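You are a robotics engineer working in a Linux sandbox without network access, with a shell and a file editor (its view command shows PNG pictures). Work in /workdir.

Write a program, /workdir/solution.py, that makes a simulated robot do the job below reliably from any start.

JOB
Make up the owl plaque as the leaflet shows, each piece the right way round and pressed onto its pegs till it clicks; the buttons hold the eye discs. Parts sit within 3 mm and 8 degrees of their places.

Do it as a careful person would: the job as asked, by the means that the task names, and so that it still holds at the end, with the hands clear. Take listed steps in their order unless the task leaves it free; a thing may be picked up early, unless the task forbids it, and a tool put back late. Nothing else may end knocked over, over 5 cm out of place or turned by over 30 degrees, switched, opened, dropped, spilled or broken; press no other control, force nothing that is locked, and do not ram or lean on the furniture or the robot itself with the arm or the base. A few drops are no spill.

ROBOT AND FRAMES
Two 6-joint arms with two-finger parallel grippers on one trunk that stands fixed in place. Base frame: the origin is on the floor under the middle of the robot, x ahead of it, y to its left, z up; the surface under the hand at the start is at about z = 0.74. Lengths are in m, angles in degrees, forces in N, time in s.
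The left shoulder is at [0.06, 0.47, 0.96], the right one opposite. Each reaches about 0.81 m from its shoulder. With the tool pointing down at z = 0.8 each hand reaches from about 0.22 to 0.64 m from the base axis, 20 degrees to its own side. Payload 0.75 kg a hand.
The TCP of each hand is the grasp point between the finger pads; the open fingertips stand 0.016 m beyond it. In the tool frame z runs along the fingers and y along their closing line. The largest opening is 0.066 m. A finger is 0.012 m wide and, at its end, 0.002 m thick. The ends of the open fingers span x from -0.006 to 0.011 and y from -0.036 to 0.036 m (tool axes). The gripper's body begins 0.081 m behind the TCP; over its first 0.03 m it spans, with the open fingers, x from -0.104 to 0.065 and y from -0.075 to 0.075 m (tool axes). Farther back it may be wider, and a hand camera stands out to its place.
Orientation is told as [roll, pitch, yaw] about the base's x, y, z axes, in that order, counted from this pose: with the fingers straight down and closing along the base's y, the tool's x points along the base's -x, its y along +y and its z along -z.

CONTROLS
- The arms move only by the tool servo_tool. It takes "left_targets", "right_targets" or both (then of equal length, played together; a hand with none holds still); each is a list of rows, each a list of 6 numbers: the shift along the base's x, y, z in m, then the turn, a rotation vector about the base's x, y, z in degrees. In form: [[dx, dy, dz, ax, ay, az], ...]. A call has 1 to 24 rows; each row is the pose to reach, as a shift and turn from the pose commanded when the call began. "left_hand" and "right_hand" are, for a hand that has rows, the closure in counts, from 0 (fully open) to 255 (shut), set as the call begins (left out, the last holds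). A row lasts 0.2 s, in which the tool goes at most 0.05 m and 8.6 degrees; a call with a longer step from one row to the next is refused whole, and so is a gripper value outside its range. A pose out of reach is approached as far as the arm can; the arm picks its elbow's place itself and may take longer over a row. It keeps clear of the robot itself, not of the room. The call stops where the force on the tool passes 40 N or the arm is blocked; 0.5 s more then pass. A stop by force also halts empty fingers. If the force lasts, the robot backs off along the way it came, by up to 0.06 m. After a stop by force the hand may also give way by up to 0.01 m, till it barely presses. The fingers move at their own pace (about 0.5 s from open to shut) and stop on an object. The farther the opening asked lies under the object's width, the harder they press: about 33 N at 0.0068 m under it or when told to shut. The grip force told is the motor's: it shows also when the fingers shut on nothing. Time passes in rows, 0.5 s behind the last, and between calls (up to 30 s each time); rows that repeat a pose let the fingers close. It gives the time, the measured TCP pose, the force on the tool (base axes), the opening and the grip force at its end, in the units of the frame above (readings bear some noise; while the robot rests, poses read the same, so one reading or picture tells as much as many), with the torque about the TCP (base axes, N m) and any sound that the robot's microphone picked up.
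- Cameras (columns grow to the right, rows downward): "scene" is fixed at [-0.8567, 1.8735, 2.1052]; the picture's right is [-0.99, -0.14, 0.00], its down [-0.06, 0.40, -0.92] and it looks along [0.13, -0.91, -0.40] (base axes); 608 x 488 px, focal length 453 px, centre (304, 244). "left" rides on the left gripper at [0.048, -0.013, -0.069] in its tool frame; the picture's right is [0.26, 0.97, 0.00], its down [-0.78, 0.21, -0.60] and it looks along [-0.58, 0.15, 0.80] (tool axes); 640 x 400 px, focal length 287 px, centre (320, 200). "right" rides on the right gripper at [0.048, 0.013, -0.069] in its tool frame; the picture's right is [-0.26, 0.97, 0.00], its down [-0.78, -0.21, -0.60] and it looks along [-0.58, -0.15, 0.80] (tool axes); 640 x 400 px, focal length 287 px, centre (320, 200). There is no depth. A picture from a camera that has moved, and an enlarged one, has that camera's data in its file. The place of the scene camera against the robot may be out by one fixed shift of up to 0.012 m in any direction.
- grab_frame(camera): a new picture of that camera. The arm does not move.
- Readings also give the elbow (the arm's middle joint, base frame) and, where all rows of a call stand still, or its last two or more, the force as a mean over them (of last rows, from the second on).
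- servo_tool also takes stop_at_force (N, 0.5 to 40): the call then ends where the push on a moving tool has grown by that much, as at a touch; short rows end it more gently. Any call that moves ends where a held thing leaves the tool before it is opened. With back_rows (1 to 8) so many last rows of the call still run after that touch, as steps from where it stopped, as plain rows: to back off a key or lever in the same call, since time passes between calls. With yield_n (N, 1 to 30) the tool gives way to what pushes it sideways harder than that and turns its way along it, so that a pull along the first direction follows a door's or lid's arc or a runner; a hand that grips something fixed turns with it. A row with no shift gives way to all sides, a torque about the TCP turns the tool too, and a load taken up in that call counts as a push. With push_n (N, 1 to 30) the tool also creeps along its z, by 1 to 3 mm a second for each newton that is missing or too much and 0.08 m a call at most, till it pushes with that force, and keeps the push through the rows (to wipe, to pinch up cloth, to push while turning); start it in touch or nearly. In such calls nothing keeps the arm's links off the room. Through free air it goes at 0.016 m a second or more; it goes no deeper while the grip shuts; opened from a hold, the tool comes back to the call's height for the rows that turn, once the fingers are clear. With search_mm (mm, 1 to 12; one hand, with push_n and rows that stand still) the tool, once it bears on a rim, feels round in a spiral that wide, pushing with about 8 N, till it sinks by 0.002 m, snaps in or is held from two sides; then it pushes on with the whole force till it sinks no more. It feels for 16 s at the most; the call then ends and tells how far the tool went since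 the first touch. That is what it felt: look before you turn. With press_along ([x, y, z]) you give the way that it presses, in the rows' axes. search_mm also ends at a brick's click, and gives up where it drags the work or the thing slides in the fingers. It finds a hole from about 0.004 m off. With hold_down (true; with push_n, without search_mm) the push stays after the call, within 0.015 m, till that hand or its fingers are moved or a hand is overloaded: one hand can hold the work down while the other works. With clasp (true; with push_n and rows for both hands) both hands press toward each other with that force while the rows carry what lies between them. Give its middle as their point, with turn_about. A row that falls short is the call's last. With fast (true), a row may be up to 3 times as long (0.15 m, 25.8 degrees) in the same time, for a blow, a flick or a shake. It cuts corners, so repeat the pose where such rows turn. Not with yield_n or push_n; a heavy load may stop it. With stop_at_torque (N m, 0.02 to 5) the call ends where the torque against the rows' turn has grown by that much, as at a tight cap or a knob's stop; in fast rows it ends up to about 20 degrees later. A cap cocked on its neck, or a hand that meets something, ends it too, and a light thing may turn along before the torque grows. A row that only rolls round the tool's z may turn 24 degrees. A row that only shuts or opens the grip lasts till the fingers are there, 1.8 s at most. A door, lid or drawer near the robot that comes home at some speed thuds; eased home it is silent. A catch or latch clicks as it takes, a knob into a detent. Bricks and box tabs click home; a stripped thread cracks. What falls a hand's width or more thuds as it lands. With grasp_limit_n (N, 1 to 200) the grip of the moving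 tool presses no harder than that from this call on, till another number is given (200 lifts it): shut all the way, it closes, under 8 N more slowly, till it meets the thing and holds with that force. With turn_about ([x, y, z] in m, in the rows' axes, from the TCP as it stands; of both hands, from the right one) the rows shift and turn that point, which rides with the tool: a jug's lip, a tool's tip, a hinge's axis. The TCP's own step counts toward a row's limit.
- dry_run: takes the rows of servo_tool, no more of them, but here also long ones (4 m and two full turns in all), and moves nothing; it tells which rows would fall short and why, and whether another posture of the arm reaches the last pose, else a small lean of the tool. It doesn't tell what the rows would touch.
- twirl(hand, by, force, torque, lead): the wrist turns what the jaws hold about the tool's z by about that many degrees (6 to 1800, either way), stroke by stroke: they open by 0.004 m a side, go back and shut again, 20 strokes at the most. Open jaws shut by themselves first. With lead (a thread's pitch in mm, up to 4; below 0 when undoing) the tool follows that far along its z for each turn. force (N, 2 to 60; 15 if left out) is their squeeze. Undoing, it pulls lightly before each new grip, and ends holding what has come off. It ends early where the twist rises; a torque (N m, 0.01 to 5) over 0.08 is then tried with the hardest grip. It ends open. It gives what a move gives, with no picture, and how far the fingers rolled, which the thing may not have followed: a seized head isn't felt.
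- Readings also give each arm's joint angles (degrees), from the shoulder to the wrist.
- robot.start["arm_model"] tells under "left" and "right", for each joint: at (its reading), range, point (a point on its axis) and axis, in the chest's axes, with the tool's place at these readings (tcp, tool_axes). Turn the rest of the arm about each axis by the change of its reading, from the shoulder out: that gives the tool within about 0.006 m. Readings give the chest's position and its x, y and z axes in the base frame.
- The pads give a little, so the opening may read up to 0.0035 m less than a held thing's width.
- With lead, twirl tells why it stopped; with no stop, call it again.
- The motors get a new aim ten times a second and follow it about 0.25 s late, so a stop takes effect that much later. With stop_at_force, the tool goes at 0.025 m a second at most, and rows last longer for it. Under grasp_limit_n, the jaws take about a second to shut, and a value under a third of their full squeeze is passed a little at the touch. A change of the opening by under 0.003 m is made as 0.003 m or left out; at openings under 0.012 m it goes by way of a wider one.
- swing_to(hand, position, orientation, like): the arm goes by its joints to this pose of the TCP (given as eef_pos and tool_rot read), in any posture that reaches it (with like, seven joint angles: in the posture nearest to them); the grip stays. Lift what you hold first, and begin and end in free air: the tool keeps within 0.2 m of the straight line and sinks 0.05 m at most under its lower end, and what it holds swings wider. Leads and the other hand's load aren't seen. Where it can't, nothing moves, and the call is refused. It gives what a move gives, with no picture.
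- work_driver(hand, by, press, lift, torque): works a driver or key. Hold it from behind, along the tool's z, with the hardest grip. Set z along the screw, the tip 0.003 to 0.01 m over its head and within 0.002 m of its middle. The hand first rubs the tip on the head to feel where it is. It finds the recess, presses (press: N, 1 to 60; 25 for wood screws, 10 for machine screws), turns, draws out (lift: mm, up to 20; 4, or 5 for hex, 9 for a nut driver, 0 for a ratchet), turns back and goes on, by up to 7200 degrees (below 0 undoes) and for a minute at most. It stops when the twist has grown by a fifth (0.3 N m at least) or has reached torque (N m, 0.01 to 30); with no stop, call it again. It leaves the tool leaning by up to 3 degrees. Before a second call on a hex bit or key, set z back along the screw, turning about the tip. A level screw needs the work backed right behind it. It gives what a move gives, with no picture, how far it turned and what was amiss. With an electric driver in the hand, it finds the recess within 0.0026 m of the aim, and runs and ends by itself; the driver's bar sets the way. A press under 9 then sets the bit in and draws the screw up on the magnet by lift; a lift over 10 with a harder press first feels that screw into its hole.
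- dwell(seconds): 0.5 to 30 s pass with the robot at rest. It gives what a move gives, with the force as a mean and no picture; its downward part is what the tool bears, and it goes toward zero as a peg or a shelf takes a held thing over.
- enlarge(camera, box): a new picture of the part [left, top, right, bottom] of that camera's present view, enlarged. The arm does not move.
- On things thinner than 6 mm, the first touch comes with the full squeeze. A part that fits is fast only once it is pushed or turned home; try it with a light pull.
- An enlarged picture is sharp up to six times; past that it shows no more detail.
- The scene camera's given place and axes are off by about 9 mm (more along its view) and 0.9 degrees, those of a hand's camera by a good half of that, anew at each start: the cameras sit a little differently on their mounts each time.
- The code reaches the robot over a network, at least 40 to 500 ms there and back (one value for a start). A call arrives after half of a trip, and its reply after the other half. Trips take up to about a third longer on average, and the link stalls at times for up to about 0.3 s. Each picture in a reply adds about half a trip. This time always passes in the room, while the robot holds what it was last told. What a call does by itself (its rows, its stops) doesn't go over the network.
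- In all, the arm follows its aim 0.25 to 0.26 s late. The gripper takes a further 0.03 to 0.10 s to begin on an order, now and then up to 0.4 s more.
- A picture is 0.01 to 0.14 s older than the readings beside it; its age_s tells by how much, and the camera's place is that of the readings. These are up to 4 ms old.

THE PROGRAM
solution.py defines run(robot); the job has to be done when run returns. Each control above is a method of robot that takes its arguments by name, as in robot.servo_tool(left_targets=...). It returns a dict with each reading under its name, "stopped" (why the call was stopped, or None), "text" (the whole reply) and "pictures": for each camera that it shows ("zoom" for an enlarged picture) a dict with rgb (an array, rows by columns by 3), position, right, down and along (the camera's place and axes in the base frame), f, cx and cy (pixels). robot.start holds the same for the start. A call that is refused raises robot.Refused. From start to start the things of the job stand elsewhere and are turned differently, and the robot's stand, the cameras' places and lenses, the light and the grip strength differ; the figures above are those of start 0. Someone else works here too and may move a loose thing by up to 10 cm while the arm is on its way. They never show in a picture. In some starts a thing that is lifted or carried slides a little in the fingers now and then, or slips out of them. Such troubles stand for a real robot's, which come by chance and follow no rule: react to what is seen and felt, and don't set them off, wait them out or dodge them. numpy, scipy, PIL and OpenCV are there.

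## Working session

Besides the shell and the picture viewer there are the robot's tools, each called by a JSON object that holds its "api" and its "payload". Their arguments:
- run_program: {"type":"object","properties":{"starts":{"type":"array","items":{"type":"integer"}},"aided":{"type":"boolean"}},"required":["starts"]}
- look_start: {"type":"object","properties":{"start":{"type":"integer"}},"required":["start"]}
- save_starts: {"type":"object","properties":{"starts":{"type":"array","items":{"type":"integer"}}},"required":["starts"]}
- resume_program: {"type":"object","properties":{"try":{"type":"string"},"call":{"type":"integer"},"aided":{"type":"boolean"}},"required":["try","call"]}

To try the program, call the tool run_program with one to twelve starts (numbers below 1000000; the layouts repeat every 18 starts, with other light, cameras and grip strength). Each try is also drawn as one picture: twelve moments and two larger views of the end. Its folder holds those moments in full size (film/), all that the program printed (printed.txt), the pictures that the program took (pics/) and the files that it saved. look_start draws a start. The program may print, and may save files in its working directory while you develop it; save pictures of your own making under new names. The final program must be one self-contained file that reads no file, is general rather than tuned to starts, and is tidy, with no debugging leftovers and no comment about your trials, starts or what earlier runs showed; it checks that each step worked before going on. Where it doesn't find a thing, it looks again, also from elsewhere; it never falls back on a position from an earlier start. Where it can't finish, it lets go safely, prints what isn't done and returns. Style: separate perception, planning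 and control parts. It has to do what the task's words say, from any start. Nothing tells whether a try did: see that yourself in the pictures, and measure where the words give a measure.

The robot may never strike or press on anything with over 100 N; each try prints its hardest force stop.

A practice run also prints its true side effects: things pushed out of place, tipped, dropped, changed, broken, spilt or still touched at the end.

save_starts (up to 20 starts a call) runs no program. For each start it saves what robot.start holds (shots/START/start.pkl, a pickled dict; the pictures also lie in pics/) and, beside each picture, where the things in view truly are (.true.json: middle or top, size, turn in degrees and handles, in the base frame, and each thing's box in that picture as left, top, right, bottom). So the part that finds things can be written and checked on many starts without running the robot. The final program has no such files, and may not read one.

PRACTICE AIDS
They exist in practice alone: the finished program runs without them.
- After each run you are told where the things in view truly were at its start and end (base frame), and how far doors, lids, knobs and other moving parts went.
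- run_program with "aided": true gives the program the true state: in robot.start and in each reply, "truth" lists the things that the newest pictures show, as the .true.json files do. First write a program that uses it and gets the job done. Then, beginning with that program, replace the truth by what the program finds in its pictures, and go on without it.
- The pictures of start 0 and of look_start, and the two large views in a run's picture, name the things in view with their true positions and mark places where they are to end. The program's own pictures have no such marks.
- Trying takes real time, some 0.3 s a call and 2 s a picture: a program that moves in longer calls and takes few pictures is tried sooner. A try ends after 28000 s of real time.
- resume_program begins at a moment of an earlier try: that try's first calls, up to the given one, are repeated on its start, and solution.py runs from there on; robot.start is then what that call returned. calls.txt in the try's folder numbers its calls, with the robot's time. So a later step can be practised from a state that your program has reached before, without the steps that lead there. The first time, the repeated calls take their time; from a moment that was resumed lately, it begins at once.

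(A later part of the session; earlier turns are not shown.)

```bash
cd /workdir; wc -l dev/src/*.py; cat dev/src/00_head.py dev/src/10_parts.py
```

```text
  126 dev/src/00_head.py
  200 dev/src/10_parts.py
  198 dev/src/20_perception.py
   73 dev/src/25_finding.py
  184 dev/src/30_model.py
  170 dev/src/35_scene.py
  301 dev/src/40_planning.py
  107 dev/src/50_control.py
  361 dev/src/60_job.py
 1720 total
"""Make up the owl plaque: press its nine pieces onto the back board in the leaflet's order.

The arms' readings are some degrees out, so the program calibrates both arms on the board while it
works, and steers every grasp and every push by what the hand's own camera sees.
Lengths are in metres and angles in radians unless a name says otherwise; poses are 4 x 4 matrices.
"""
import copy
import itertools
from collections import namedtuple

import cv2
import numpy as np
from scipy import ndimage
from scipy.spatial import KDTree
from scipy.spatial.transform import Rotation

MM = 0.001
DEG = np.pi / 180
TABLE_Z = 0.74


# ======================================================================================
# Geometry
# ======================================================================================

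def frame(position=(0, 0, 0), turn=(0, 0, 0)):
    """The pose with this position and this rotation vector."""
    pose = np.eye(4)
    pose[:3, :3] = cv2.Rodrigues(np.array(turn, float))[0]
    pose[:3, 3] = position
    return pose


def flat(x, y, yaw, z=TABLE_Z):
    return frame((x, y, z), (0, 0, yaw))


def inverse(pose):
    back = np.eye(4)
    back[:3, :3] = pose[:3, :3].T
    back[:3, 3] = -pose[:3, 3] @ pose[:3, :3]
    return back


def apply(pose, points):
    return np.asarray(points) @ pose[:3, :3].T + pose[:3, 3]


def apply_each(poses, points):
    """Every point in every pose: the poses' leading axes, then the points'."""
    return points @ np.swapaxes(poses[..., :3, :3], -1, -2) + poses[..., None, :3, 3]


def nudge(pose, step):
    """The pose after a shift and a turn (six numbers) in its own axes."""
    return pose @ frame(step[:3], step[3:])


def step_between(start, end):
    """The six numbers with which nudge() takes one pose to the other."""
    change = inverse(start) @ end
    return np.r_[change[:3, 3], Rotation.from_matrix(change[:3, :3]).as_rotvec()]


def gap_to(poses, goals):
    """Shifts and rotation vectors from poses to goals, in the base's axes."""
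    turns = goals[..., :3, :3] @ np.swapaxes(poses[..., :3, :3], -1, -2)
    axes = (turns[..., [2, 0, 1], [1, 2, 0]] - turns[..., [1, 2, 0], [2, 0, 1]]) / 2
    sines, cosines = np.linalg.norm(axes, axis=-1), (np.trace(turns, axis1=-2, axis2=-1) - 1) / 2
    angles = np.arctan2(sines, cosines) / np.maximum(sines, 1e-12)
    return np.concatenate([(goals - poses)[..., :3, 3], axes * angles[..., None]], axis=-1)


def raised(pose, height):
    return frame((0, 0, height)) @ pose


def turned(pose, turn):
    return pose @ frame(turn=(0, 0, turn))


def yaw_of(pose):
    return np.arctan2(pose[..., 1, 0], pose[..., 0, 0])


def tilt_of(pose):
    return np.arccos(np.clip(pose[2, 2], -1, 1))


def distance(first, second):
    """How far apart two poses are, seen from above."""
    return np.linalg.norm(first[:2, 3] - second[:2, 3])


def wrap(angle):
    return (angle + np.pi) % (2 * np.pi) - np.pi


def at_height(points, z):
    return np.c_[points, np.broadcast_to(z, len(points))]


def oval(x, half_length, half_width, count=32):
    angles = np.linspace(0, 2 * np.pi, count, endpoint=False)
    return np.c_[x + half_length * np.cos(angles), half_width * np.sin(angles)] * MM


def mirrored(half):
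    """A closed outline, anticlockwise, from its upper half in millimetres."""
    half = np.array(half, float)
    return np.vstack([half, half[-2:0:-1] * [1, -1]]) * MM


def resample(outline, spacing):
    """Evenly spaced points on a closed outline, and the directions in which it runs there."""
    closed = np.vstack([outline, outline[:1]])
    run = np.r_[0, np.cumsum(np.linalg.norm(np.diff(closed, axis=0), axis=1))]
    stops = np.linspace(0, run[-1], int(run[-1] / spacing), endpoint=False)

    def point(where):
        return np.stack([np.interp(where % run[-1], run, closed[:, i]) for i in (0, 1)], axis=1)

    along = point(stops + 0.8 * MM) - point(stops - 0.8 * MM)
    return point(stops), along / np.linalg.norm(along, axis=1, keepdims=True)


# ======================================================================================
# The parts, the plaque and the gripper
# ======================================================================================

# Colours are (brightness, warmth, greenness): logarithms, counted from the mat's colour.
Colour = namedtuple("Colour", "mean spread")
MAT = Colour((0.0, 0.0, 0.0), (0.60, 0.14, 0.030))
BROWN = Colour((-0.2, 0.62, -0.085), (0.60, 0.16, 0.045))
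BARE_WOOD = Colour((0.1, 0.48, -0.05), (0.60, 0.18, 0.050))
GREEN = Colour((-0.25, 0.04, 0.36), (0.60, 0.16, 0.080))
YELLOW = Colour((0.1, 0.83, 0.15), (0.60, 0.20, 0.080))
CREAM = Colour((0.3, 0.2, -0.085), (0.35, 0.11, 0.030))
ORANGE = Colour((-0.15, 1.12, -0.056), (0.60, 0.17, 0.070))
PURPLE = Colour((-0.1, -0.17, -0.46), (0.60, 0.16, 0.110))
WHITE = Colour((0.45, -0.01, -0.125), (0.28, 0.11, 0.030))
BLACK = Colour((-0.95, 0.02, -0.125), (0.40, 0.14, 0.040))
GLOSS = Colour((-0.3, 0.0, -0.125), (1.50, 0.30, 0.080))
PAPER = Colour((0.4, 0.03, -0.125), (0.35, 0.14, 0.035))
FINGER = Colour((-1.5, 0.1, -0.11), (0.50, 0.25, 0.060))

# Points on edges, each with the edge's direction, the way out of the part, the part's colour and the
# kind of edge: a change of colour, a drop in brightness or a thin dark line.
Contour = namedtuple("Contour", "points along outward mean spread kind")
TINT, SHADE, GROOVE = range(3)


def contour(points, along, outward, colour, kind=TINT):
    count = len(points)
    return Contour(points, along, outward, np.tile(colour.mean, (count, 1)),
                   np.tile(colour.spread, (count, 1)), np.full(count, kind))


def level_contour(outline, height_mm, colour, kind=TINT, spacing=1.5 * MM):
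    points, along = resample(outline, spacing)
    return contour(at_height(points, height_mm * MM), at_height(along, 0),
                   at_height(along[:, ::-1] * [1, -1], 0), colour, kind)


def joined(contours):
    return Contour(*(np.concatenate(column) for column in zip(*contours)))


def chosen(table, keep):
    return table._make(column[keep] for column in table)


class Shape:
    """A flat part: an outline drawn up from z = 0 to its height, with x towards the owl's head."""
    CHAMFER_MM = 0.7

    def __init__(self, name, outline, height_mm, colour, marks=()):
        self.name, self.outline, self.height, self.colour = name, outline, height_mm * MM, colour
        self.radius = np.linalg.norm(outline, axis=1).max()
        self.round = np.linalg.norm(outline, axis=1).min() > 0.95 * self.radius
        self.corners = np.vstack([at_height(outline, 0), at_height(outline, self.height)])
        self.rim, self.marks = level_contour(outline, height_mm - self.CHAMFER_MM, colour), list(marks)
        self._nearest = KDTree(self.rim.points[:, :2])

    def _facing(self, eye):
        """Which of the rim's points lie on the side of an eye, and the foot below them."""
        near = np.sum((eye - self.rim.points) * self.rim.outward, axis=1) > 0
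        return near, chosen(self.rim._replace(points=self.rim.points * [1, 1, 0]), near)

    def seen_from(self, eye, lifted=False):
        """The edges that show to an eye at this point; a lying part's foot is lost in its shadow."""
        near, foot = self._facing(eye)
        bevel = near[:, None] * ([0, 0, 1] - self.rim.outward) * self.CHAMFER_MM * MM / 2
        rim = self.rim._replace(points=self.rim.points + bevel, kind=np.where(near, SHADE, TINT))
        return joined([rim] + self.marks + [foot] * lifted)

    def room(self, points):
        """How far points lie beside the part (negative inside it), or twice as far as above it."""
        index = self._nearest.query(points[..., :2])[1]
        offsets = (points - self.rim.points[index]) * [1, 1, 0]
        beside = np.copysign(np.linalg.norm(offsets, axis=-1), np.sum(offsets * self.rim.outward[index], axis=-1))
        return np.maximum(beside, 2 * (points[..., 2] - self.height))


class Button(Shape):
    """Black and glossy: from afar only its silhouette shows, from near the ring on its top is surer."""
    CHAMFER_MM = 1.2
    RING = level_contour(oval(0, 10, 10, 48), 10, GLOSS, GROOVE)

    def seen_from(self, eye, lifted=False):
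        near, foot = self._facing(eye)
        ring_shows = np.linalg.norm(eye) < 0.18 and np.linalg.norm(eye[:2]) < eye[2]
        return joined([chosen(self.rim, ~near), self.RING if ring_shows else foot])


# A piece, or any other flat thing, at a pose.
Thing = namedtuple("Thing", "shape pose")

BOARD_MM, SHOULDER_MM = 9, 19
PEG, POST = Shape("peg", oval(0, 3, 3), 16, BARE_WOOD), Shape("post", oval(0, 4.5, 4.5), 26, BARE_WOOD)
SHORT_PEGS = [(-90, 36), (-90, -36), (-51, 0), (-9, 0), (29, 0), (-28, 51), (2, 51), (-28, -51), (2, -51)]
EYE_POSTS = [(63, 31), (63, -31)]
PEGS = [Thing(shape, flat(x * MM, y * MM, 0, 0)) for shape, spots in ((PEG, SHORT_PEGS), (POST, EYE_POSTS))
        for x, y in spots]
MIDDLE_PEG = flat(-9 * MM, 0, 0, BOARD_MM * MM)
PEG_TOPS = [level_contour(oval(0, 2.05, 2.05) + pose[:2, 3], shape.height / MM, BARE_WOOD, SHADE, 0.9 * MM)
            for shape, pose in PEGS]
BOARD = Shape("board", mirrored([
    (102.5, 0), (101.8, 11.1), (99.8, 21.9), (99.6, 25.7), (101.2, 29.1), (119.2, 59.3), (119.7, 61.3),
    (118.9, 63.4), (116.8, 64.3), (69.7, 66.3), (66.8, 66.6), (60.9, 67.8), (55.9, 68.2), (49.8, 67.6),
    (45.8, 66.6), (41.2, 64.7), (35.2, 61.2), (33.4, 60.8), (30.8, 61.4), (20.5, 67.5), (12.2, 71),
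    (4.4, 73.4), (-3.4, 75.1), (-12.4, 75.9), (-16.4, 76), (-27.5, 75.2), (-33.4, 74), (-40.2, 72.2),
    (-47.7, 69.2), (-52.3, 67.2), (-61.8, 61.6), (-65, 59.1), (-71.1, 53.9), (-73.6, 52.5), (-75.3, 52.3),
    (-93.3, 52.2), (-96.4, 52), (-99.5, 51.2), (-101.8, 49.1), (-102.7, 47.1), (-103, 45),
    (-103.1, 0)]), BOARD_MM, BROWN, marks=PEG_TOPS)
PERCH = Shape("perch", mirrored([
    (64.9, 0), (64.9, 3), (64.4, 5.1), (63.2, 6.7), (61.8, 7.5), (60, 7.9), (-60, 7.9), (-61.8, 7.5),
    (-63.2, 6.7), (-64.4, 5.1), (-64.9, 3), (-64.9, 0)]), 11, GREEN,
    marks=[level_contour(oval(x, 2.15, 7.3), 11, YELLOW) for x in (-17, -11.8, -6.6, 6.6, 11.8, 17)])
BELLY = Shape("belly", mirrored([
    (39.9, 0), (39.7, 2.9), (38.8, 6.1), (37.6, 9), (36.3, 11), (33, 14.5), (30.8, 16.2), (27.9, 17.7),
    (24.7, 18.9), (20.3, 19.8), (-3.6, 23.3), (-8.7, 23.8), (-15.7, 23.8), (-20, 23), (-25.4, 20.9),
    (-28.9, 19), (-31.6, 16.9), (-34.5, 14.1), (-36.8, 11.1), (-38.6, 7.2), (-39.5, 4), (-39.9, 0)]),
    11, CREAM)
BEAK = Shape("beak", mirrored([
    (12.9, 0), (12.7, 0.9), (8.3, 9.2), (7.4, 10.1), (6.6, 10.4), (5.7, 10.4), (-11.4, 2.1),
    (-12.5, 1.2), (-12.9, 0)]), 11, ORANGE)
WING = Shape("wing", mirrored([
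    (41.9, 0), (41.6, 2.9), (40.9, 5.3), (39.7, 7.6), (37.8, 10), (35.6, 11.7), (33.1, 13), (30.6, 13.7),
    (27.7, 14), (18.5, 14), (-3.7, 13.2), (-9.1, 12.7), (-11.9, 12.2), (-17, 10.9), (-24.7, 8.4),
    (-40, 2.9), (-40.7, 2.4), (-41.6, 1.3), (-41.9, 0)]), 11, PURPLE)
DISC = Shape("eye disc", oval(0, 22.9, 22.9, 48), 10, WHITE,
             marks=[level_contour(oval(0, 5.1, 5.1)[::-1], 10, WHITE, SHADE)])
BUTTON = Button("eye button", oval(0, 13, 13, 48), 10, BLACK)
PIECES = (PERCH, BELLY, WING, DISC, BUTTON, BEAK)


class Place:
    """Where a piece belongs on the board, how far up its pegs stand, and whether it clicks onto them."""

    def __init__(self, shape, x_mm, y_mm, z_mm=BOARD_MM, yaw=0, peg_mm=7, clicks=True):
        self.shape, self.pose = shape, flat(x_mm * MM, y_mm * MM, yaw, z_mm * MM)
        self.peg_height, self.clicks = peg_mm * MM, clicks


STEPS = [[Place(PERCH, -90, 0, yaw=90 * DEG)],
         [Place(BELLY, -30, 0)],
         [Place(BEAK, 26, 0)],
         [Place(WING, -22, y) for y in (51, -51)],
         [Place(DISC, x, y, peg_mm=17, clicks=False) for x, y in EYE_POSTS],
         [Place(BUTTON, x, y, SHOULDER_MM) for x, y in EYE_POSTS]]
PLACES = [place for step in STEPS for place in step]

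# Ways to pinch a piece: the middle between the pads, the turn of the tool against the piece, the width.
Pinch = namedtuple("Pinch", "x y yaw width")


def pinches(x_mm, y_mm, yaw_deg, width_mm):
    return [Pinch(x_mm * MM, y_mm * MM, (yaw_deg + half) * DEG, width_mm * MM) for half in (0, 180)]


PINCHES = {PERCH: pinches(0, 0, 0, 16), BELLY: pinches(0, 0, 0, 47), WING: pinches(9, 0, 0, 27.2),
           BEAK: pinches(2.8, -1.6, 25.9, 19.2) + pinches(2.8, 1.6, -25.9, 19.2),
           DISC: pinches(0, 0, 0, 45.6)[:1], BUTTON: pinches(0, 0, 0, 26)[:1], PEG: pinches(0, 0, 0, 6)[:1]}

LEAFLET_SIZE = np.array([0.193, 0.42, 0.265])

# The robot refuses to take a hand behind and below this edge of its platform, or into an arm's pedestal.
PLATFORM_FRONT, PLATFORM_TOP = 0.178, 0.843
PEDESTAL_RADIUS, PEDESTAL_TOP = 0.11, 0.95

FULL_OPENING = 66 * MM
TOOL_DOWN = np.diag([-1.0, 1, -1, 1])
FINGERTIP = np.array([3.3, 0, 16.6]) * MM
FINGERTIP_WIDTH = 10 * MM

# The finger on the tool's +y side, with its pad at y = 0: its blade and knuckle, and three of its edges.
FINGER_HULLS = [np.array(hull) * MM for hull in (
    [(8.3, 0, 16.6), (8.3, 1.6, 16.6), (-1.7, 0, 16.6), (-1.7, 1.6, 16.6), (19, 25, -35), (22, 5, -42),
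     (-23, 5, -45), (-23, 26, -45)],
    [(19, 5, -37), (19, 27, -37), (29, 5, -46), (29, 27, -46), (30, 5, -58), (30, 27, -58),
     (-23, 5, -45), (-23, 27, -45)])]
FINGER_EDGES = [((7, 0, 16.6), (-0.3, 0, 16.6), (0, 0, 1), 8),
                ((8.71, 2.49, 14.6), (13.94, 13.93, -11.4), (1, 1, 0), 16),
                ((-2.34, 0.18, 14.6), (-13.69, 3.22, -18.4), (-1, -1, 0), 16)]
# The gripper's body in three cuts: the camera on its +x side, the fingers' rail, and the tail behind them.
GRIPPER_BODY = np.vstack([
    at_height(np.vstack([outline, (outline + np.roll(outline, 1, axis=0)) / 2]), z)
    for tail, z in ((-25, -0.078), (-112, -0.1), (-112, -0.2))
    for outline in [mirrored([(63, 0), (63, 20), (16, 74), (-16, 74), (tail, 16), (tail, 0)])]])


def finger_hulls(opening):
    return [(hull + [0, opening / 2, 0]) * [1, side, 1] for hull in FINGER_HULLS for side in (1, -1)]


def finger_contour(opening):
    parts = []
    for (first, last, outward, count), side in itertools.product(FINGER_EDGES, (1, -1)):
        mirror = np.array([1, side, 1])
        points = (np.linspace(first, last, count) * MM + [0, opening / 2, 0]) * mirror
        along = (points[-1] - points[0]) / np.linalg.norm(points[-1] - points[0])
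        parts.append(contour(points, np.tile(along, (count, 1)), np.tile(outward * mirror, (count, 1)), FINGER))
    return joined(parts)
```

```bash
cd /workdir; cat dev/src/60_job.py
```

```text
# ======================================================================================
# The job
# ======================================================================================

class Job:
    """Surveys the mat, then takes the pieces to their places one after another."""
    # Postures for the left hand (the right one's are mirrored): the tool's x, y and z, its yaw and its lean.
    LOOKOUTS = [(0.30, 0.28, 1.00, 0, 10), (0.45, 0.28, 0.98, 0, 0), (0.33, 0.05, 1.02, 0, 10)]
    OTHER_LOOKOUTS = [(0.27, 0.42, 0.95, -20, 15), (0.42, 0.42, 0.92, -50, 0), (0.38, 0.15, 0.92, 30, 0),
                      (0.27, 0.12, 0.93, -20, 15)]
    REST = (0.30, 0.46, 1.00, 0, 0)
    # Where a piece is aimed, in turn, when it has come down on top of its pegs.
    AIMS = np.vstack([np.zeros((2, 2)), oval(0, 0.7, 0.7, 4), np.zeros((2, 2)), oval(0, 1.2, 1.2, 8)])
    PRESSING_FORCES = np.arange(10, 33, 3)
    TRIES_PER_PIECE = 7

    def __init__(self, robot):
        self.robot = robot
        self.calibration = Calibration({side: Kinematics(robot.start, side) for side in SIDES})
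        self.scene = Scene(self.calibration)
        self.planner = Planner(self.calibration, self.scene)
        self.hands = {side: Hand(robot, side, self.calibration) for side in SIDES}
        self.hand = None
        self.last_seen = {}
        self.board_drawn = 0

    # ---- moving ----

    def posture(self, side, x, y, z, yaw, lean):
        mirror = 1 if side == "left" else -1
        return self.planner.joints_for(side, viewpoint((x, y * mirror, z), yaw * mirror * DEG, lean * DEG, 0))

    def use(self, side):
        """Work with this hand from now on, once the other is out of its way."""
        if self.hand not in (None, self.hands[side]):
            self.rest()
        self.hand = self.hands[side]

    def rest(self):
        self.travel(self.posture(self.hand.side, *self.REST))

    def travel(self, joints):
        self.hand.follow(self.planner.path(self.hand.side, self.hand.joints, joints))

    def go(self, tool):
        self.travel(self.planner.joints_for(self.hand.side, tool))

    def steer(self, tool, tolerance=np.inf, in_touch=False):
        """A short straight move, repeated a few times until the tool stands within the tolerance."""
        for _ in range(4):
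            self.hand.follow(self.planner.line(self.hand.side, self.hand.joints, tool), in_touch)
            if np.linalg.norm(gap_to(self.hand.tool, tool) * [1, 1, 0.6, 0.04, 0.04, 0.04]) < tolerance:
                return

    def rise(self):
        """Lift the hand straight up to the height at which it passes over everything on the mat."""
        tool = self.hand.tool
        self.steer(raised(tool, max(TABLE_Z + CARRY_HEIGHT + TIP_CLEARANCE - apply(tool, FINGERTIP)[2], 5 * MM)))

    def sink(self, tool, start, lead=3 * MM):
        """Lower the tool step by step to a pose, or till it sticks `lead` above its aim; returns its height."""
        reached = start
        for height in np.r_[np.arange(start, 0.5 * MM, -2 * MM)[1:], 0]:
            self.steer(raised(tool, height), in_touch=True)
            before, reached = reached, gap_to(tool, self.hand.tool)[2]
            if reached > max(height + lead, before - MM) and height < start - 3 * MM:
                break
        return reached

    # ---- looking ----

    def look_from(self, postures):
        views = []
        for joints in postures:
            self.travel(joints)
            views.append(self.hand.look())
            self.scene.see_board(views[-1])
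        return views

    def look_over(self, side, lookouts):
        self.use(side)
        return self.look_from([self.posture(side, *lookout) for lookout in lookouts])

    def look_at(self, side, target):
        self.use(side)
        return self.look_from([self.planner.joints_for(side, tool) for tool in self.planner.views_of(side, target)])

    def survey(self):
        """Calibrate the cameras on the fingers and the arms on the board, and find everything."""
        for side, hand in self.hands.items():
            view = hand.look(self.robot.start)
            view.hidden[:] = 0
            self.calibration.see_fingers(view, find_fingers(view, hand.opening))
            hand.swing(self.posture(side, *self.REST))
        views = []
        for lookouts in self.LOOKOUTS, self.OTHER_LOOKOUTS:
            for side in SIDES:
                views += self.look_over(side, lookouts)
            if self.scene.board_found:
                break
        else:
            raise Trouble("the back board was not found")
        for side in reversed(SIDES):
            self.scene.leaflet = find_leaflet([view.refresh() for view in views])
            self.look_at(side, self.scene.board[:3, 3])
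        self.scene.leaflet = find_leaflet([view.refresh() for view in views])
        self.planner.leaflet_margin = 8 * MM
        self.scene.take_stock(views)

    def seek_near(self, shape, target):
        side = max(SIDES, key=lambda side: (len(self.planner.views_of(side, target)), side == self.hand.side))
        self.use(side)
        self.hand.grip(FULL_OPENING)
        views = self.look_at(side, target)
        self.scene.take_stock(views)
        if self.scene.missing(shape) and len(views) > 1:
            self.scene.find_fallen(views, shape, target[:2])

    def seek(self, shape):
        """Look for a missing piece where it was last seen, then all over the mat, then on the board."""
        if shape in self.last_seen:
            self.seek_near(shape, np.r_[self.last_seen[shape][:2, 3], TABLE_Z])
        for lookouts, side in itertools.product((self.LOOKOUTS, self.OTHER_LOOKOUTS), SIDES):
            if self.scene.missing(shape):
                self.scene.take_stock(self.look_over(side, lookouts))
        if self.scene.missing(shape):
            self.seek_near(shape, self.scene.board[:3, 3])

    def sight(self):
        """Look at the board and at any piece in the fingers; returns whether the board was seen."""
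        view = self.hand.look()
        if self.scene.held and not self.scene.see_held(view):
            raise Trouble(f"the {self.scene.held.shape.name} does not sit in the fingers as it should")
        return self.scene.see_board(view)

    def hover(self, tool_from):
        """Go to a pose that hangs on the board's, and see the board; from higher up if it does not show."""
        for _ in range(3):
            expected = self.scene.board
            for height in 0, 0.05, 0.1:
                self.go(raised(tool_from(), height))
                if self.sight():
                    break
            else:
                raise Trouble("the board is not where it was")
            if distance(expected, self.scene.board) < 15 * MM:
                if height > 0:
                    self.go(tool_from())
                return
            self.rise()
            if not np.isfinite(self.planner.strain(self.hand.side, tool_from(), self.hand.opening)):
                break
        raise Trouble("the board has been moved")

    # ---- handling things ----

    def slide_board(self, shift):
        """Pinch the board's middle peg and slide the board away from the robot, or back."""
        side, pinching = self.planner.slide(shift)
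        self.use(side)
        self.hand.grip(PINCHES[PEG][0].width + PICK_MARGIN)
        self.hover(lambda: raised(self.scene.board @ pinching, CARRY_HEIGHT))
        self.steer(raised(self.scene.board @ pinching, 14 * MM), 2 * MM)
        self.sight()
        self.steer(self.scene.board @ pinching, 1.2 * MM)
        self.hand.grip(0)
        if not 2 * MM < self.hand.opening < 8 * MM:
            raise Trouble("the fingers missed the board's peg")
        before = self.scene.board
        self.steer(frame((shift, 0, 0)) @ self.hand.tool, in_touch=True)
        self.calibration.restart("board", frame((shift, 0, 0)) @ before)
        self.board_drawn += shift
        self.hand.grip(self.hand.opening + PICK_MARGIN)
        self.rise()
        self.look_at(side, self.scene.board[:3, 3])
        self.board_drawn += self.scene.board[0, 3] - before[0, 3] - shift

    def pick(self, move):
        """Take up a piece; returns False, with the scene brought up to date, if it has been moved."""
        grip, piece = move.grip, Thing(move.piece.shape, move.source)
        self.scene.loose = self.scene.others(move.piece) + [piece]
        self.calibration.restart("piece", piece.pose)
        self.last_seen[piece.shape] = piece.pose
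        self.use(grip.side)
        self.go(raised(piece.pose @ grip.taking.pose, CARRY_HEIGHT))
        self.hand.grip(grip.pinch.width + PICK_MARGIN)
        for height, tolerance in (14 * MM, 2 * MM), (0, 1.2 * MM), (None, None):
            before, piece = piece, self.scene.see_piece(self.hand.look(), piece)
            if piece is None or np.linalg.norm(step_between(before.pose, piece.pose) * [1, 1, 1, 0, 0, 0.05]) > 15 * MM:
                self.rise()
                return False
            if height is not None:
                self.steer(raised(piece.pose @ grip.taking.pose, height), tolerance)
        self.hand.grip(0)
        if not -5 * MM < self.hand.opening - grip.pinch.width < 2 * MM:
            self.scene.loose = self.scene.others(piece)
            raise Trouble(f"the fingers missed the {piece.shape.name}")
        in_tool = inverse(self.hand.tool) @ piece.pose @ grip.rocked
        self.scene.take(piece, frame((0, -(in_tool @ grip.axes)[1, 3], 0)) @ in_tool)
        self.rise()
        return True

    def release(self):
        """Open the fingers a little and lift them off; returns the piece where it was let go."""
        shape, pose = self.scene.held
        piece = Thing(shape, self.hand.tool @ pose)
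        self.hand.grip(self.hand.opening + 2 * MM + RELEASE_MARGIN)
        self.scene.held, self.last_seen[shape] = None, piece.pose
        self.rise()
        return piece

    def lay_down(self, pose):
        self.go(raised(pose, CARRY_HEIGHT) @ inverse(self.scene.held.pose))
        self.sight()
        tool = pose @ inverse(self.scene.held.pose)
        self.steer(raised(tool, 5 * MM))
        self.sink(raised(tool, -MM), 6 * MM)
        piece = self.release()
        self.scene.loose.append(Thing(piece.shape, levelled(piece.pose)))

    def thread(self, move):
        """Lower the held piece onto its pegs; where it lands on top of them, lift it, look and try again."""
        def tool(height, aim=(0, 0)):
            return self.scene.board @ frame((*aim, height)) @ move.goal @ inverse(self.scene.held.pose)

        over = move.place.peg_height + 3 * MM
        for count, aim in enumerate(self.AIMS):
            if count % 4 == 0:
                self.hover(lambda: tool(max(CARRY_HEIGHT - move.goal[2, 3], over + 19 * MM)))
            self.hover(lambda: tool(over + 4 * MM))
            self.steer(tool(over, aim), 1.5 * MM)
            if self.sink(tool(-2 * MM, aim), over + 2 * MM, lead=6.5 * MM) < 6 * MM:
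                return
            self.calibration.loosen("board")
            self.steer(tool(over + 4 * MM))
        raise Trouble(f"the {move.place.shape.name} does not go onto its pegs")

    def press(self, move):
        """Press on the piece with the shut fingertips, harder and harder till it clicks."""
        tool = self.scene.board @ move.goal @ move.grip.pressing(move.place.shape)
        clicks = self.hand.clicks
        self.hand.grip(0)
        self.steer(raised(tool, 5 * MM), 1.5 * MM)
        self.sink(raised(tool, -2 * MM), 7 * MM)
        touching = self.hand.joints
        for force in self.PRESSING_FORCES:
            if self.hand.clicks > clicks:
                break
            self.hand.bear_down(touching, force)
        self.hand.bear_down(touching, 0)
        self.calibration.loosen("board")
        self.rise()

    def inspect(self, place):
        view = self.hand.look()
        return self.scene.see_board(view) and self.scene.see_seated(view, place)

    def put_on(self, move):
        """Thread the held piece onto its pegs and press it home."""
        place, clicks = move.place, self.hand.clicks
        self.thread(move)
        self.release()
        self.calibration.loosen("board")
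        for _ in range(2):
            if self.hand.clicks > clicks:
                break
            if not self.inspect(place):
                raise Trouble(f"the {place.shape.name} is not at its place")
            if not place.clicks:
                break
            self.press(move)
        else:
            if self.hand.clicks == clicks:
                print(f"The {place.shape.name} has had the full push, though no click was heard.")
        self.scene.filled.append(place)

    def recover(self):
        """After trouble: lift the hand clear and lay down what it still holds."""
        held = self.scene.held
        if held and self.hand.opening < 5 * MM:
            self.scene.held, self.last_seen[held.shape] = None, self.hand.tool @ held.pose
        elif not held:
            self.hand.grip(self.hand.opening + RELEASE_MARGIN)
        self.calibration.loosen("board")
        self.rise()
        self.hand.swing(self.planner.joints_for(self.hand.side, raised(self.hand.tool, 0.03), self.hand.joints))
        if self.scene.held:
            self.lay_down(self.planner.spot_for_held(self.hand.side, self.hand.tool))

    # ---- the whole ----

    def advance(self, places):
        """Bring one piece to one of these places, or nearer to it."""
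        shape = places[0].shape
        if self.scene.missing(shape) >= len(places):
            self.seek(shape)
        if self.scene.missing(shape) >= len(places):
            raise Trouble(f"no loose {shape.name} was found")
        shift = self.planner.board_shift(places[0], self.board_drawn) if shape in (PERCH, BELLY) else 0
        if abs(shift) > 5 * MM:
            self.slide_board(shift)
        move = self.planner.next_transfer(places)
        try:
            if not self.pick(move):
                return
            if move.place is None:
                self.lay_down(move.goal)
            else:
                self.put_on(move)
        except Trouble:
            self.planner.troubles.append(move.grip)
            raise

    def persist(self, action, done, tries):
        """Repeat an action until its aim is reached, getting clear after any trouble."""
        troubled = False
        for _ in range(tries):
            try:
                if troubled:
                    self.recover()
                troubled = False
                action()
            except (Trouble, self.robot.Refused) as trouble:
                print(f"Trying again: {trouble}.")
                troubled = True
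            if done():
                return
        raise Trouble("too many tries have failed")

    def open_places(self, places):
        return [place for place in places if place not in self.scene.filled]

    def withdraw(self):
        """Let go of whatever is held, on the mat if that can be done, and take the hand out of the way."""
        for action in self.recover, self.let_go, self.rest:
            try:
                action()
            except (Trouble, self.robot.Refused) as trouble:
                print(f"While withdrawing: {trouble}.")

    def let_go(self):
        if self.scene.held:
            self.release()

    def run(self):
        try:
            self.survey()
            for step in STEPS:
                self.persist(lambda: self.advance(self.open_places(step)), lambda: not self.open_places(step),
                             self.TRIES_PER_PIECE * len(step))
            self.rest()
            print("The owl plaque is made up.")
        except (Trouble, self.robot.Refused) as trouble:
            print(f"Giving up: {trouble}.")
            if self.hand:
                self.withdraw()
            print("Not done: " + ", ".join(place.shape.name for place in self.open_places(PLACES)) + ".")


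def run(robot):
    Job(robot).run()
```

```bash
cd /workdir; cat dev/src/40_planning.py dev/src/50_control.py
```

```text
# ======================================================================================
# Planning
# ======================================================================================

class Trouble(Exception):
    """A step did not work out."""


SIDES = ("left", "right")
TIP_CLEARANCE = 2.5 * MM
CARRY_HEIGHT = 48 * MM
# How far below a piece's place the arm is aimed while it presses.
PRESS_DEPTH = 12 * MM
# How much wider than a piece the fingers open to take it, and to let it go.
PICK_MARGIN, RELEASE_MARGIN = 14 * MM, 7 * MM
TILTS = np.array([0, 8, -8, 16, -16, 24, -24, 32]) * DEG
ROCKS = np.array([0, 2.5, -2.5, 5, -5]) * MM


# The tool's pose, and the points that its fingertips sweep, in the axes of a piece.
Stance = namedtuple("Stance", "pose fingers")


class Grip:
    """One hand's pinch on a piece, leaning about its closing line by `tilt`.

    To reach farther the hand may also come in leaning sideways: as the pads shut they then rock the
    piece onto one edge, lifting the other by `rock`.
    """

    def __init__(self, side, pinch, tilt, rock):
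        self.side, self.pinch, self.tilt = side, pinch, tilt
        self.cost = (tilt / ((20 if tilt > 0 else 16) * DEG)) ** 2 + abs(rock) / (2.5 * MM)
        self.axes = flat(pinch.x, pinch.y, pinch.yaw, 0)
        edge = self.axes @ frame((0, -np.sign(rock) * pinch.width / 2, 0))
        self.rocked = edge @ frame(turn=(rock / pinch.width, 0, 0)) @ inverse(edge)
        pad = 3 * MM
        height = TIP_CLEARANCE + FINGERTIP_WIDTH / 2 * abs(np.sin(tilt)) + pad * np.cos(tilt)
        self.leaving = Stance(self._pointing(height, FINGERTIP - [0, 0, pad]), self._fingers(RELEASE_MARGIN))
        self.taking = Stance(self.rocked @ self.leaving.pose, apply(self.rocked, self._fingers(PICK_MARGIN)))

    def _pointing(self, height, point):
        return raised(self.axes, height) @ frame(turn=(0, self.tilt, 0)) @ TOOL_DOWN @ frame(-point)

    def _fingers(self, margin):
        half = self.pinch.width / 2
        section = [(half, 0), (half + margin / 2 + 1.5 * MM, 0), (half + margin / 2 + 5 * MM, 5 * MM)]
        return apply(self.axes, [(x, sign * y, TIP_CLEARANCE + z) for x in (-8 * MM, 0, 8 * MM)
                                 for y, z in section for sign in (1, -1)])

    def pressing(self, shape):
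        """The tool's pose at which the shut fingertips' lowest corner touches the top of the piece."""
        return self._pointing(shape.height, FINGERTIP - [np.sign(self.tilt) * FINGERTIP_WIDTH / 2, 0, 0])


GRIPS = {shape: [Grip(*way) for way in itertools.product(SIDES, ways, TILTS, ROCKS[:1] if shape.round else ROCKS)]
         for shape, ways in PINCHES.items()}

# A piece is taken at `source` (its pose, or an equal one) to `goal`: on the board if for a place, else on the mat.
Transfer = namedtuple("Transfer", "cost grip piece source goal place")


def viewpoint(target, yaw, tilt, way):
    """The tool's pose from which its fingers point at the target from this far away."""
    return frame(target, (0, 0, yaw)) @ frame(turn=(0, tilt, 0)) @ TOOL_DOWN @ frame((0, 0, -way))


def equal_poses(thing):
    """The poses, turned about its middle, in which a piece looks the same."""
    turns = np.arange(0, 360, 20 if thing.shape.round else 180 if thing.shape is PERCH else 360)
    return np.array([turned(thing.pose, turn * DEG) for turn in turns])


def penalty(value, good, bad):
    """0 on the good side of `good`, rising to 1 at `bad`, and endless beyond."""
    share = (value - good) / (bad - good)
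    return np.where(share <= 1, np.maximum(share, 0) ** 2, np.inf)


class Planner:
    """Chooses hands, grips and paths that the arms reach and that keep clear of the leaflet."""
    RELAY_COST, SLIDE_COST, TROUBLE_COST = 2.0, 0.7, 0.5
    SPOTS = grid_around((0.39, 0), (0.16, 0.34), 0.03).reshape(-1, 2)

    def __init__(self, calibration, scene):
        self.calibration, self.scene = calibration, scene
        self.leaflet_margin = 30 * MM
        self.troubles = []

    # ---- postures ----

    def _joints(self, side, tools, near=None):
        arm = self.calibration.arms[side]
        joints = arm.solve(tools, arm.guess(tools) if near is None else near)
        joints = joints - self.calibration.joint_errors(side, joints - self.calibration.joint_errors(side, joints))
        if near is None:
            joints[..., arm.ROLL] = wrap(joints[..., arm.ROLL])
        return joints

    def joints_for(self, side, tools, near=None):
        """The joint readings at which the tool truly stands at a pose."""
        joints = self._joints(side, tools, near)
        if np.isnan(joints).any():
            raise Trouble(f"a pose is out of the {side} arm's reach")
        return joints

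    def _lowest_parts(self):
        """The fingertips and what they hold, in the tool's axes."""
        return np.vstack([FINGERTIP] + hulls_of([self.scene.held] if self.scene.held else []))

    def leaflet_room(self, tools):
        if self.scene.leaflet is None:
            return np.ones(tools.shape[:-2])
        points = np.vstack([GRIPPER_BODY, self._lowest_parts()] + finger_hulls(FULL_OPENING))
        x, y, z = np.moveaxis(apply_each(inverse(self.scene.leaflet) @ tools, points), -1, 0)
        depth, width, height = LEAFLET_SIZE
        off_face = (z * depth - x * height) / np.hypot(depth, height)
        return np.max([off_face, np.abs(y) - width / 2, z - height], axis=0).min(axis=-1) - self.leaflet_margin

    def _body_room(self, side, joints, opening):
        """How far the gripper stays from the robot's platform and pedestal, as the robot reckons it."""
        arm = self.calibration.arms[side]
        points = apply_each(arm.pose(joints), np.vstack([GRIPPER_BODY] + finger_hulls(opening)))
        off_axis = np.linalg.norm(points[..., :2] - arm.points[0, :2], axis=-1)
        return np.minimum(np.maximum(points[..., 0] - PLATFORM_FRONT, points[..., 2] - PLATFORM_TOP),
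                          np.maximum(off_axis - PEDESTAL_RADIUS, points[..., 2] - PEDESTAL_TOP)).min(axis=-1)

    def strain(self, side, tools, opening=FULL_OPENING):
        """How awkward poses are for an arm: 0 if easy, endless if out of reach or too near to something."""
        arm, joints = self.calibration.arms[side], self._joints(side, tools)
        spare = np.minimum(joints - arm.limits[:, 0], arm.limits[:, 1] - joints).min(axis=-1)
        return (4 * penalty(self.leaflet_room(tools), 25 * MM, -10 * MM)
                + 4 * penalty(self._body_room(side, joints, opening), 15 * MM, 0)
                + 1.5 * penalty(spare, 20 * DEG, 5 * DEG)
                + 3 * penalty(joints[..., arm.ELBOW], 60 * DEG, 20 * DEG)
                + penalty(joints[..., arm.PITCH], 100 * DEG, 114 * DEG)
                + 0.15 * penalty(np.abs(joints[..., arm.ROLL]), 0, np.pi))

    def views_of(self, side, target):
        """Near views of a point, turned and leaning differently."""
        views = []
        for yaws, tilts, way in (((-40, -20, 0), (0, 15), 0.16), ((100, 80, 60), (10, 20, 0), 0.10),
                                 ((-120, -100, -80), (10, 20, 0), 0.12), ((-20, 0, -50), (-12, 0, 20), 0.08)):
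            options = np.array([viewpoint(target, yaw * DEG * (1 if side == "left" else -1), tilt * DEG, way)
                                for tilt in tilts for yaw in yaws])
            views.extend(options[self.strain(side, options) < 1.5][:1])
        return views

    # ---- transfers ----

    def _grip_costs(self, grips, poses, obstacles, taking):
        """The cost of taking or leaving a piece with each grip in each of the poses."""
        stances = [grip.taking if taking else grip.leaving for grip in grips]
        tools = poses @ np.array([stance.pose for stance in stances])[:, None]
        fingers = apply_each(poses, np.array([stance.fingers for stance in stances])[:, None])
        room = np.minimum(room_among(fingers, obstacles), 2 * (fingers[..., 2] - TABLE_Z))
        costs = 3 * penalty(room.min(axis=-1), 5 * MM, -4 * MM)
        opening = grips[0].pinch.width + PICK_MARGIN
        for side in SIDES:
            usable = np.isfinite(costs) & np.array([grip.side == side for grip in grips])[:, None]
            for height, weight in (0 if taking else -PRESS_DEPTH, 1), (CARRY_HEIGHT, 0.2):
                costs[usable] += weight * self.strain(side, raised(tools[usable], height), opening)
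        return costs

    def _own_costs(self, grips):
        """What the grips cost anywhere; one that has given trouble is less welcome."""
        return np.array([grip.cost + self.TROUBLE_COST * self.troubles.count(grip) for grip in grips])

    def _grip_options(self, thing, obstacles, taking):
        """For each grip, its cost at a piece and the equal pose in which it is least."""
        poses = equal_poses(thing)
        costs = self._grip_costs(GRIPS[thing.shape], poses, obstacles, taking)
        return costs.min(axis=1), poses[costs.argmin(axis=1)]

    def free_spots(self, shape, obstacles):
        """Poses on the bare mat with room for a piece, by spot and by turn, and which of them are free."""
        poses = np.array([[flat(x, y, yaw * DEG) for yaw in range(0, 360, 30)] for x, y in self.SPOTS])
        points = apply_each(poses, footprint(shape))
        free = (room_among(points, obstacles).min(axis=-1) > 18 * MM) & self.scene.on_bare_mat(points).all(axis=-1)
        if self.scene.leaflet is not None:
            free &= apply(inverse(self.scene.leaflet), points)[..., 0].max(axis=-1) < -30 * MM
        return poses, free

    def _relay(self, piece, picking, sources, placing):
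        """The best way to lay a piece where it can be taken up again for its place."""
        grips, obstacles = GRIPS[piece.shape], self.scene.obstacles(piece)
        poses, free = self.free_spots(piece.shape, obstacles)
        legs = []
        for costs, taking in (picking, False), (placing, True):
            totals = costs + self._own_costs(grips)
            few = np.argsort(totals)[:4]
            table = np.full((len(few),) + free.shape, np.inf)
            table[:, free] = self._grip_costs([grips[i] for i in few], poses[free], obstacles, taking)
            table += totals[few, None, None]
            legs.append((few, table))
        (few, there), (_, onward) = legs
        onward = onward.min(axis=(0, 2))[:, None] if piece.shape.round else onward.min(axis=0)
        totals = there + onward + self.RELAY_COST
        index, spot, turn = np.unravel_index(totals.argmin(), totals.shape)
        return Transfer(totals.min(), grips[few[index]], piece, sources[few[index]], poses[spot, turn], None)

    def _route(self, piece, place):
        """The next move that brings a piece to its place, with the cost of the whole way."""
        grips, obstacles = GRIPS[piece.shape], self.scene.obstacles(piece)
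        picking, sources = self._grip_options(piece, obstacles, taking=True)
        placing, goals = self._grip_options(Thing(piece.shape, self.scene.board @ place.pose), obstacles, taking=False)
        totals = picking + placing + self._own_costs(grips)
        best = totals.argmin()
        goal = inverse(self.scene.board) @ goals[best]
        routes = [Transfer(totals[best], grips[best], piece, sources[best], goal, place)]
        if totals[best] > self.RELAY_COST:
            routes.append(self._relay(piece, picking, sources, placing))
        return min(routes, key=lambda route: route.cost)

    def next_transfer(self, places):
        """Pair the loose pieces with these places, all for the same shape, and return the easiest move."""
        pieces = [piece for piece in self.scene.loose if piece.shape is places[0].shape]
        routes = [[self._route(piece, place) for place in places] for piece in pieces]
        pairing = min(([row[column] for row, column in zip(routes, order)]
                       for order in itertools.permutations(range(len(places)))),
                      key=lambda moves: sum(min(move.cost, 100) for move in moves))
        move = min(pairing, key=lambda option: option.cost)
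        if move.cost == np.inf:
            raise Trouble(f"neither arm can take the {places[0].shape.name} to its place")
        return move

    def board_shift(self, place, drawn):
        """How far to slide the board from the robot, or back, for this place; it has been `drawn` so far."""
        grips, shifts = GRIPS[place.shape], np.arange(-drawn, 0.1 - drawn, 0.01)
        poses = equal_poses(Thing(place.shape, self.scene.board @ place.pose))
        costs = np.array([np.min(self._grip_costs(grips, frame((shift, 0, 0)) @ poses, [], taking=False)
                                 + self._own_costs(grips)[:, None]) for shift in shifts])
        costs += 5 * (drawn + shifts) + self.SLIDE_COST * (1.0 * (np.abs(shifts) > 5 * MM) + (drawn + shifts > 0.035))
        return shifts[costs.argmin()]

    def slide(self, shift):
        """The hand that best slides the board by its middle peg, and its pose on the board."""
        grips, peg = GRIPS[PEG], Thing(PEG, self.scene.board @ MIDDLE_PEG)
        poses = equal_poses(peg)
        costs = self._own_costs(grips)[:, None] + sum(
            self._grip_costs(grips, frame((way, 0, 0)) @ poses, [], taking=True) for way in (0, shift))
        if costs.min() == np.inf:
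            raise Trouble("neither arm can slide the board")
        index, turn = np.unravel_index(costs.argmin(), costs.shape)
        return grips[index].side, inverse(self.scene.board) @ poses[turn] @ grips[index].taking.pose

    def spot_for_held(self, side, tool):
        """The nearest easy pose on the mat for the piece in a hand."""
        shape, pose = self.scene.held
        poses, free = self.free_spots(shape, self.scene.obstacles())
        tools = poses[free] @ inverse(pose)
        costs = self.strain(side, tools) + np.linalg.norm(gap_to(tools, tool) * [5, 5, 5, 0.3, 0.3, 0.3], axis=-1)
        if not np.isfinite(costs).any():
            raise Trouble(f"there is no room to lay the {shape.name} down")
        return poses[free][costs.argmin()]

    # ---- paths ----

    def line(self, side, start, tool):
        """Joint rows that take the tool straight to a near pose."""
        origin = self.calibration.tool(side, start)
        step = step_between(origin, tool)
        count = int(np.linalg.norm(step[:3]) / (15 * MM)) + 1
        return self.joints_for(side, np.array([nudge(origin, step * (k + 1) / count) for k in range(count)]),
                               np.tile(start, (count, 1)))

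    def path(self, side, start, goal):
        """Joint rows from one posture to another, drawn back towards the robot if the leaflet asks for it."""
        best = -np.inf, None
        for back in np.arange(0, 0.2, 0.04):
            stops = [start, goal] if back == 0 else [
                start, self._drawn_back(side, start, back), self._drawn_back(side, goal, back), goal]
            rows = np.vstack([self._leg(side, *ends) for ends in itertools.pairwise(stops)])
            room = self.leaflet_room(self.calibration.tool(side, np.vstack([start, rows])))
            if room.min() >= min(room[0], room[-1], 15 * MM) - 2 * MM:
                return rows
            if room.min() > best[0]:
                best = room.min(), rows
        return best[1]

    def _drawn_back(self, side, joints, way):
        arm = self.calibration.arms[side]
        pose = arm.pose(joints)
        moved = arm.solve(frame((-min(way, max(pose[0, 3] - 0.27, 0)), 0, way / 3)) @ pose, joints)
        return np.where(np.isnan(moved), joints, moved)

    def _leg(self, side, start, goal):
        """Rows that turn the joints evenly while the height of the hand's lowest point changes evenly too."""
        arm = self.calibration.arms[side]
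        poses = arm.pose(np.linspace(start, goal, 9))
        steps = gap_to(poses[:-1], poses[1:])
        count = int(8 * max(np.linalg.norm(steps[:, :3], axis=1).max() / 0.033,
                            np.linalg.norm(steps[:, 3:], axis=1).max() / (7.5 * DEG))) + 1
        rows = np.linspace(start, goal, count + 1)
        heights = apply_each(self.calibration.tool(side, rows), self._lowest_parts())[..., 2].min(axis=1)
        poses = arm.pose(rows)
        poses[:, 2, 3] += np.linspace(heights[0], heights[-1], count + 1) - heights
        level = arm.solve(poses, rows)
        return np.where(np.isnan(level), rows, level)[1:]


# ======================================================================================
# Control
# ======================================================================================

class Hand:
    """One arm and its gripper.

    A joint comes to rest short of its aim, by its slack against the way it went plus a droop that
    changes with the posture. The hand learns the droop as it moves and aims past its goal by both.
    """
    SLACK = np.array([0.12, 0.75, 0.28, 0.15, 0.14, 0.12]) * DEG
    # A joint is turned back only for an error larger than this.
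    LEAST_REVERSAL = np.array([0.04, 0.12, 0.04, 0.06, 0.06, 0.08]) * DEG
    STIFFNESS = np.array([3, 4.7, 6.5, 1.5, 3, 1]) / DEG

    def __init__(self, robot, side, calibration):
        self.robot, self.side, self.calibration = robot, side, calibration
        self.arm = calibration.arms[side]
        self.clicks = 0
        self._note(robot.start)
        self.aim, self.droop, self.sense = self.joints, np.zeros(6), np.ones(6)
        self.mat = np.float32([140, 152, 130])

    @property
    def tool(self):
        return self.calibration.tool(self.side, self.joints)

    def _note(self, reply):
        self.joints = self.arm.read(reply, self.side)
        self.opening = reply[self.side + "_gripper_width"]
        self._listen(reply)

    def _listen(self, reply):
        self.clicks += any(sound in str(reply.get("heard")) for sound in ("snap", "click"))

    def look(self, reply=None):
        """A new view, with the fingers masked out."""
        reply = reply or self.robot.grab_frame(camera=self.side)
        self._listen(reply)
        picture = reply["pictures"][self.side]
        self.joints = self.arm.solve(camera_pose(picture) @ inverse(self.arm.mount), self.joints)
        self.calibration.arrive(self.side, self.joints)
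        view = View(picture, self.side, self.joints, self.calibration, self.mat)
        self.mat = view.mat
        return view.without([apply(view.tool, hull) for hull in finger_hulls(self.opening)], margin=3)

    def _rows(self, aims):
        """The aims, with as many others in between as the longest allowed row asks for."""
        rows = []
        for first, last in itertools.pairwise([self.aim] + list(aims)):
            gap = gap_to(self.arm.pose(first), self.arm.pose(last))
            count = int(max(np.linalg.norm(gap[:3]) / 0.045, np.linalg.norm(gap[3:]) / (8 * DEG))) + 1
            rows.extend(np.linspace(first, last, count + 1)[1:])
        return rows

    def _send(self, aims, **options):
        rows = self._rows(aims)
        for first in range(0, len(rows), 18):
            chunk = np.array(rows[first:first + 18])
            targets = gap_to(self.arm.pose(self.aim), self.arm.pose(chunk)) / [1, 1, 1, DEG, DEG, DEG]
            reply = self.robot.servo_tool(**{self.side + "_targets": targets.tolist()}, **options)
            self._note(reply)
            if reply["stopped"] or "out of reach" in reply["text"]:
                self.aim = self.joints
                raise Trouble(f"the {self.side} arm was stopped: {reply['stopped'] or 'out of reach'}")
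            self.aim = chunk[-1]

    def _learn(self, turning_points):
        lag, way = self.aim - self.joints, (self.joints - turning_points) * self.sense
        gain = np.interp(way, [0.1 * DEG, 0.3 * DEG, 10 * DEG], [0, 0.35, 0.9])
        self.droop = self.droop + gain * (lag - self.sense * self.SLACK - self.droop)
        play = self.SLACK + 0.25 * DEG
        self.droop = np.clip(self.droop, lag - play, lag + play)

    def follow(self, rows, in_touch=False):
        """Go through these postures, taking up each joint's slack where it turns back."""
        turning_points, farthest, aims = self.joints, self.joints, []
        for row in rows:
            turns = (row - farthest) * self.sense < -self.LEAST_REVERSAL
            self.sense, turning_points = np.where(turns, -self.sense, self.sense), np.where(turns, farthest, turning_points)
            farthest = np.where((row - farthest) * self.sense > 0, row, farthest)
            aims.append(row + self.droop + self.sense * self.SLACK)
        self._send(aims + aims[-1:] * (len(aims) > 2))
        if not in_touch:
            self._learn(turning_points)

    def bear_down(self, posture, force):
        """Push straight down with about this force on what the tool touches in this posture."""
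        true_posture = posture + self.calibration.joint_errors(self.side, posture)
        aim = posture + self.droop - force * self.arm.jacobian(true_posture)[2] / self.STIFFNESS
        aim[self.arm.SHOULDER] += self.SLACK[self.arm.SHOULDER]
        self._send([aim] * 2)

    def swing(self, joints):
        """Go to a posture through free air; this also makes the robot's own aim known again."""
        pose, before = self.arm.pose(joints), self.joints
        angles = Rotation.from_matrix((pose @ TOOL_DOWN)[:3, :3]).as_euler("xyz", degrees=True)
        self._note(self.robot.swing_to(hand=self.side, position=pose[:3, 3].tolist(), orientation=angles.tolist(),
                                       like=np.insert(joints / DEG, 2, 0).tolist()))
        self.aim, self.sense = joints, np.where(joints < before, -1, 1)
        self._learn(before)

    def grip(self, opening):
        counts = int(round(255 * np.clip(1 - opening / FULL_OPENING, 0, 1)))
        self._send([self.aim] * 4, **{self.side + "_hand": counts})
```

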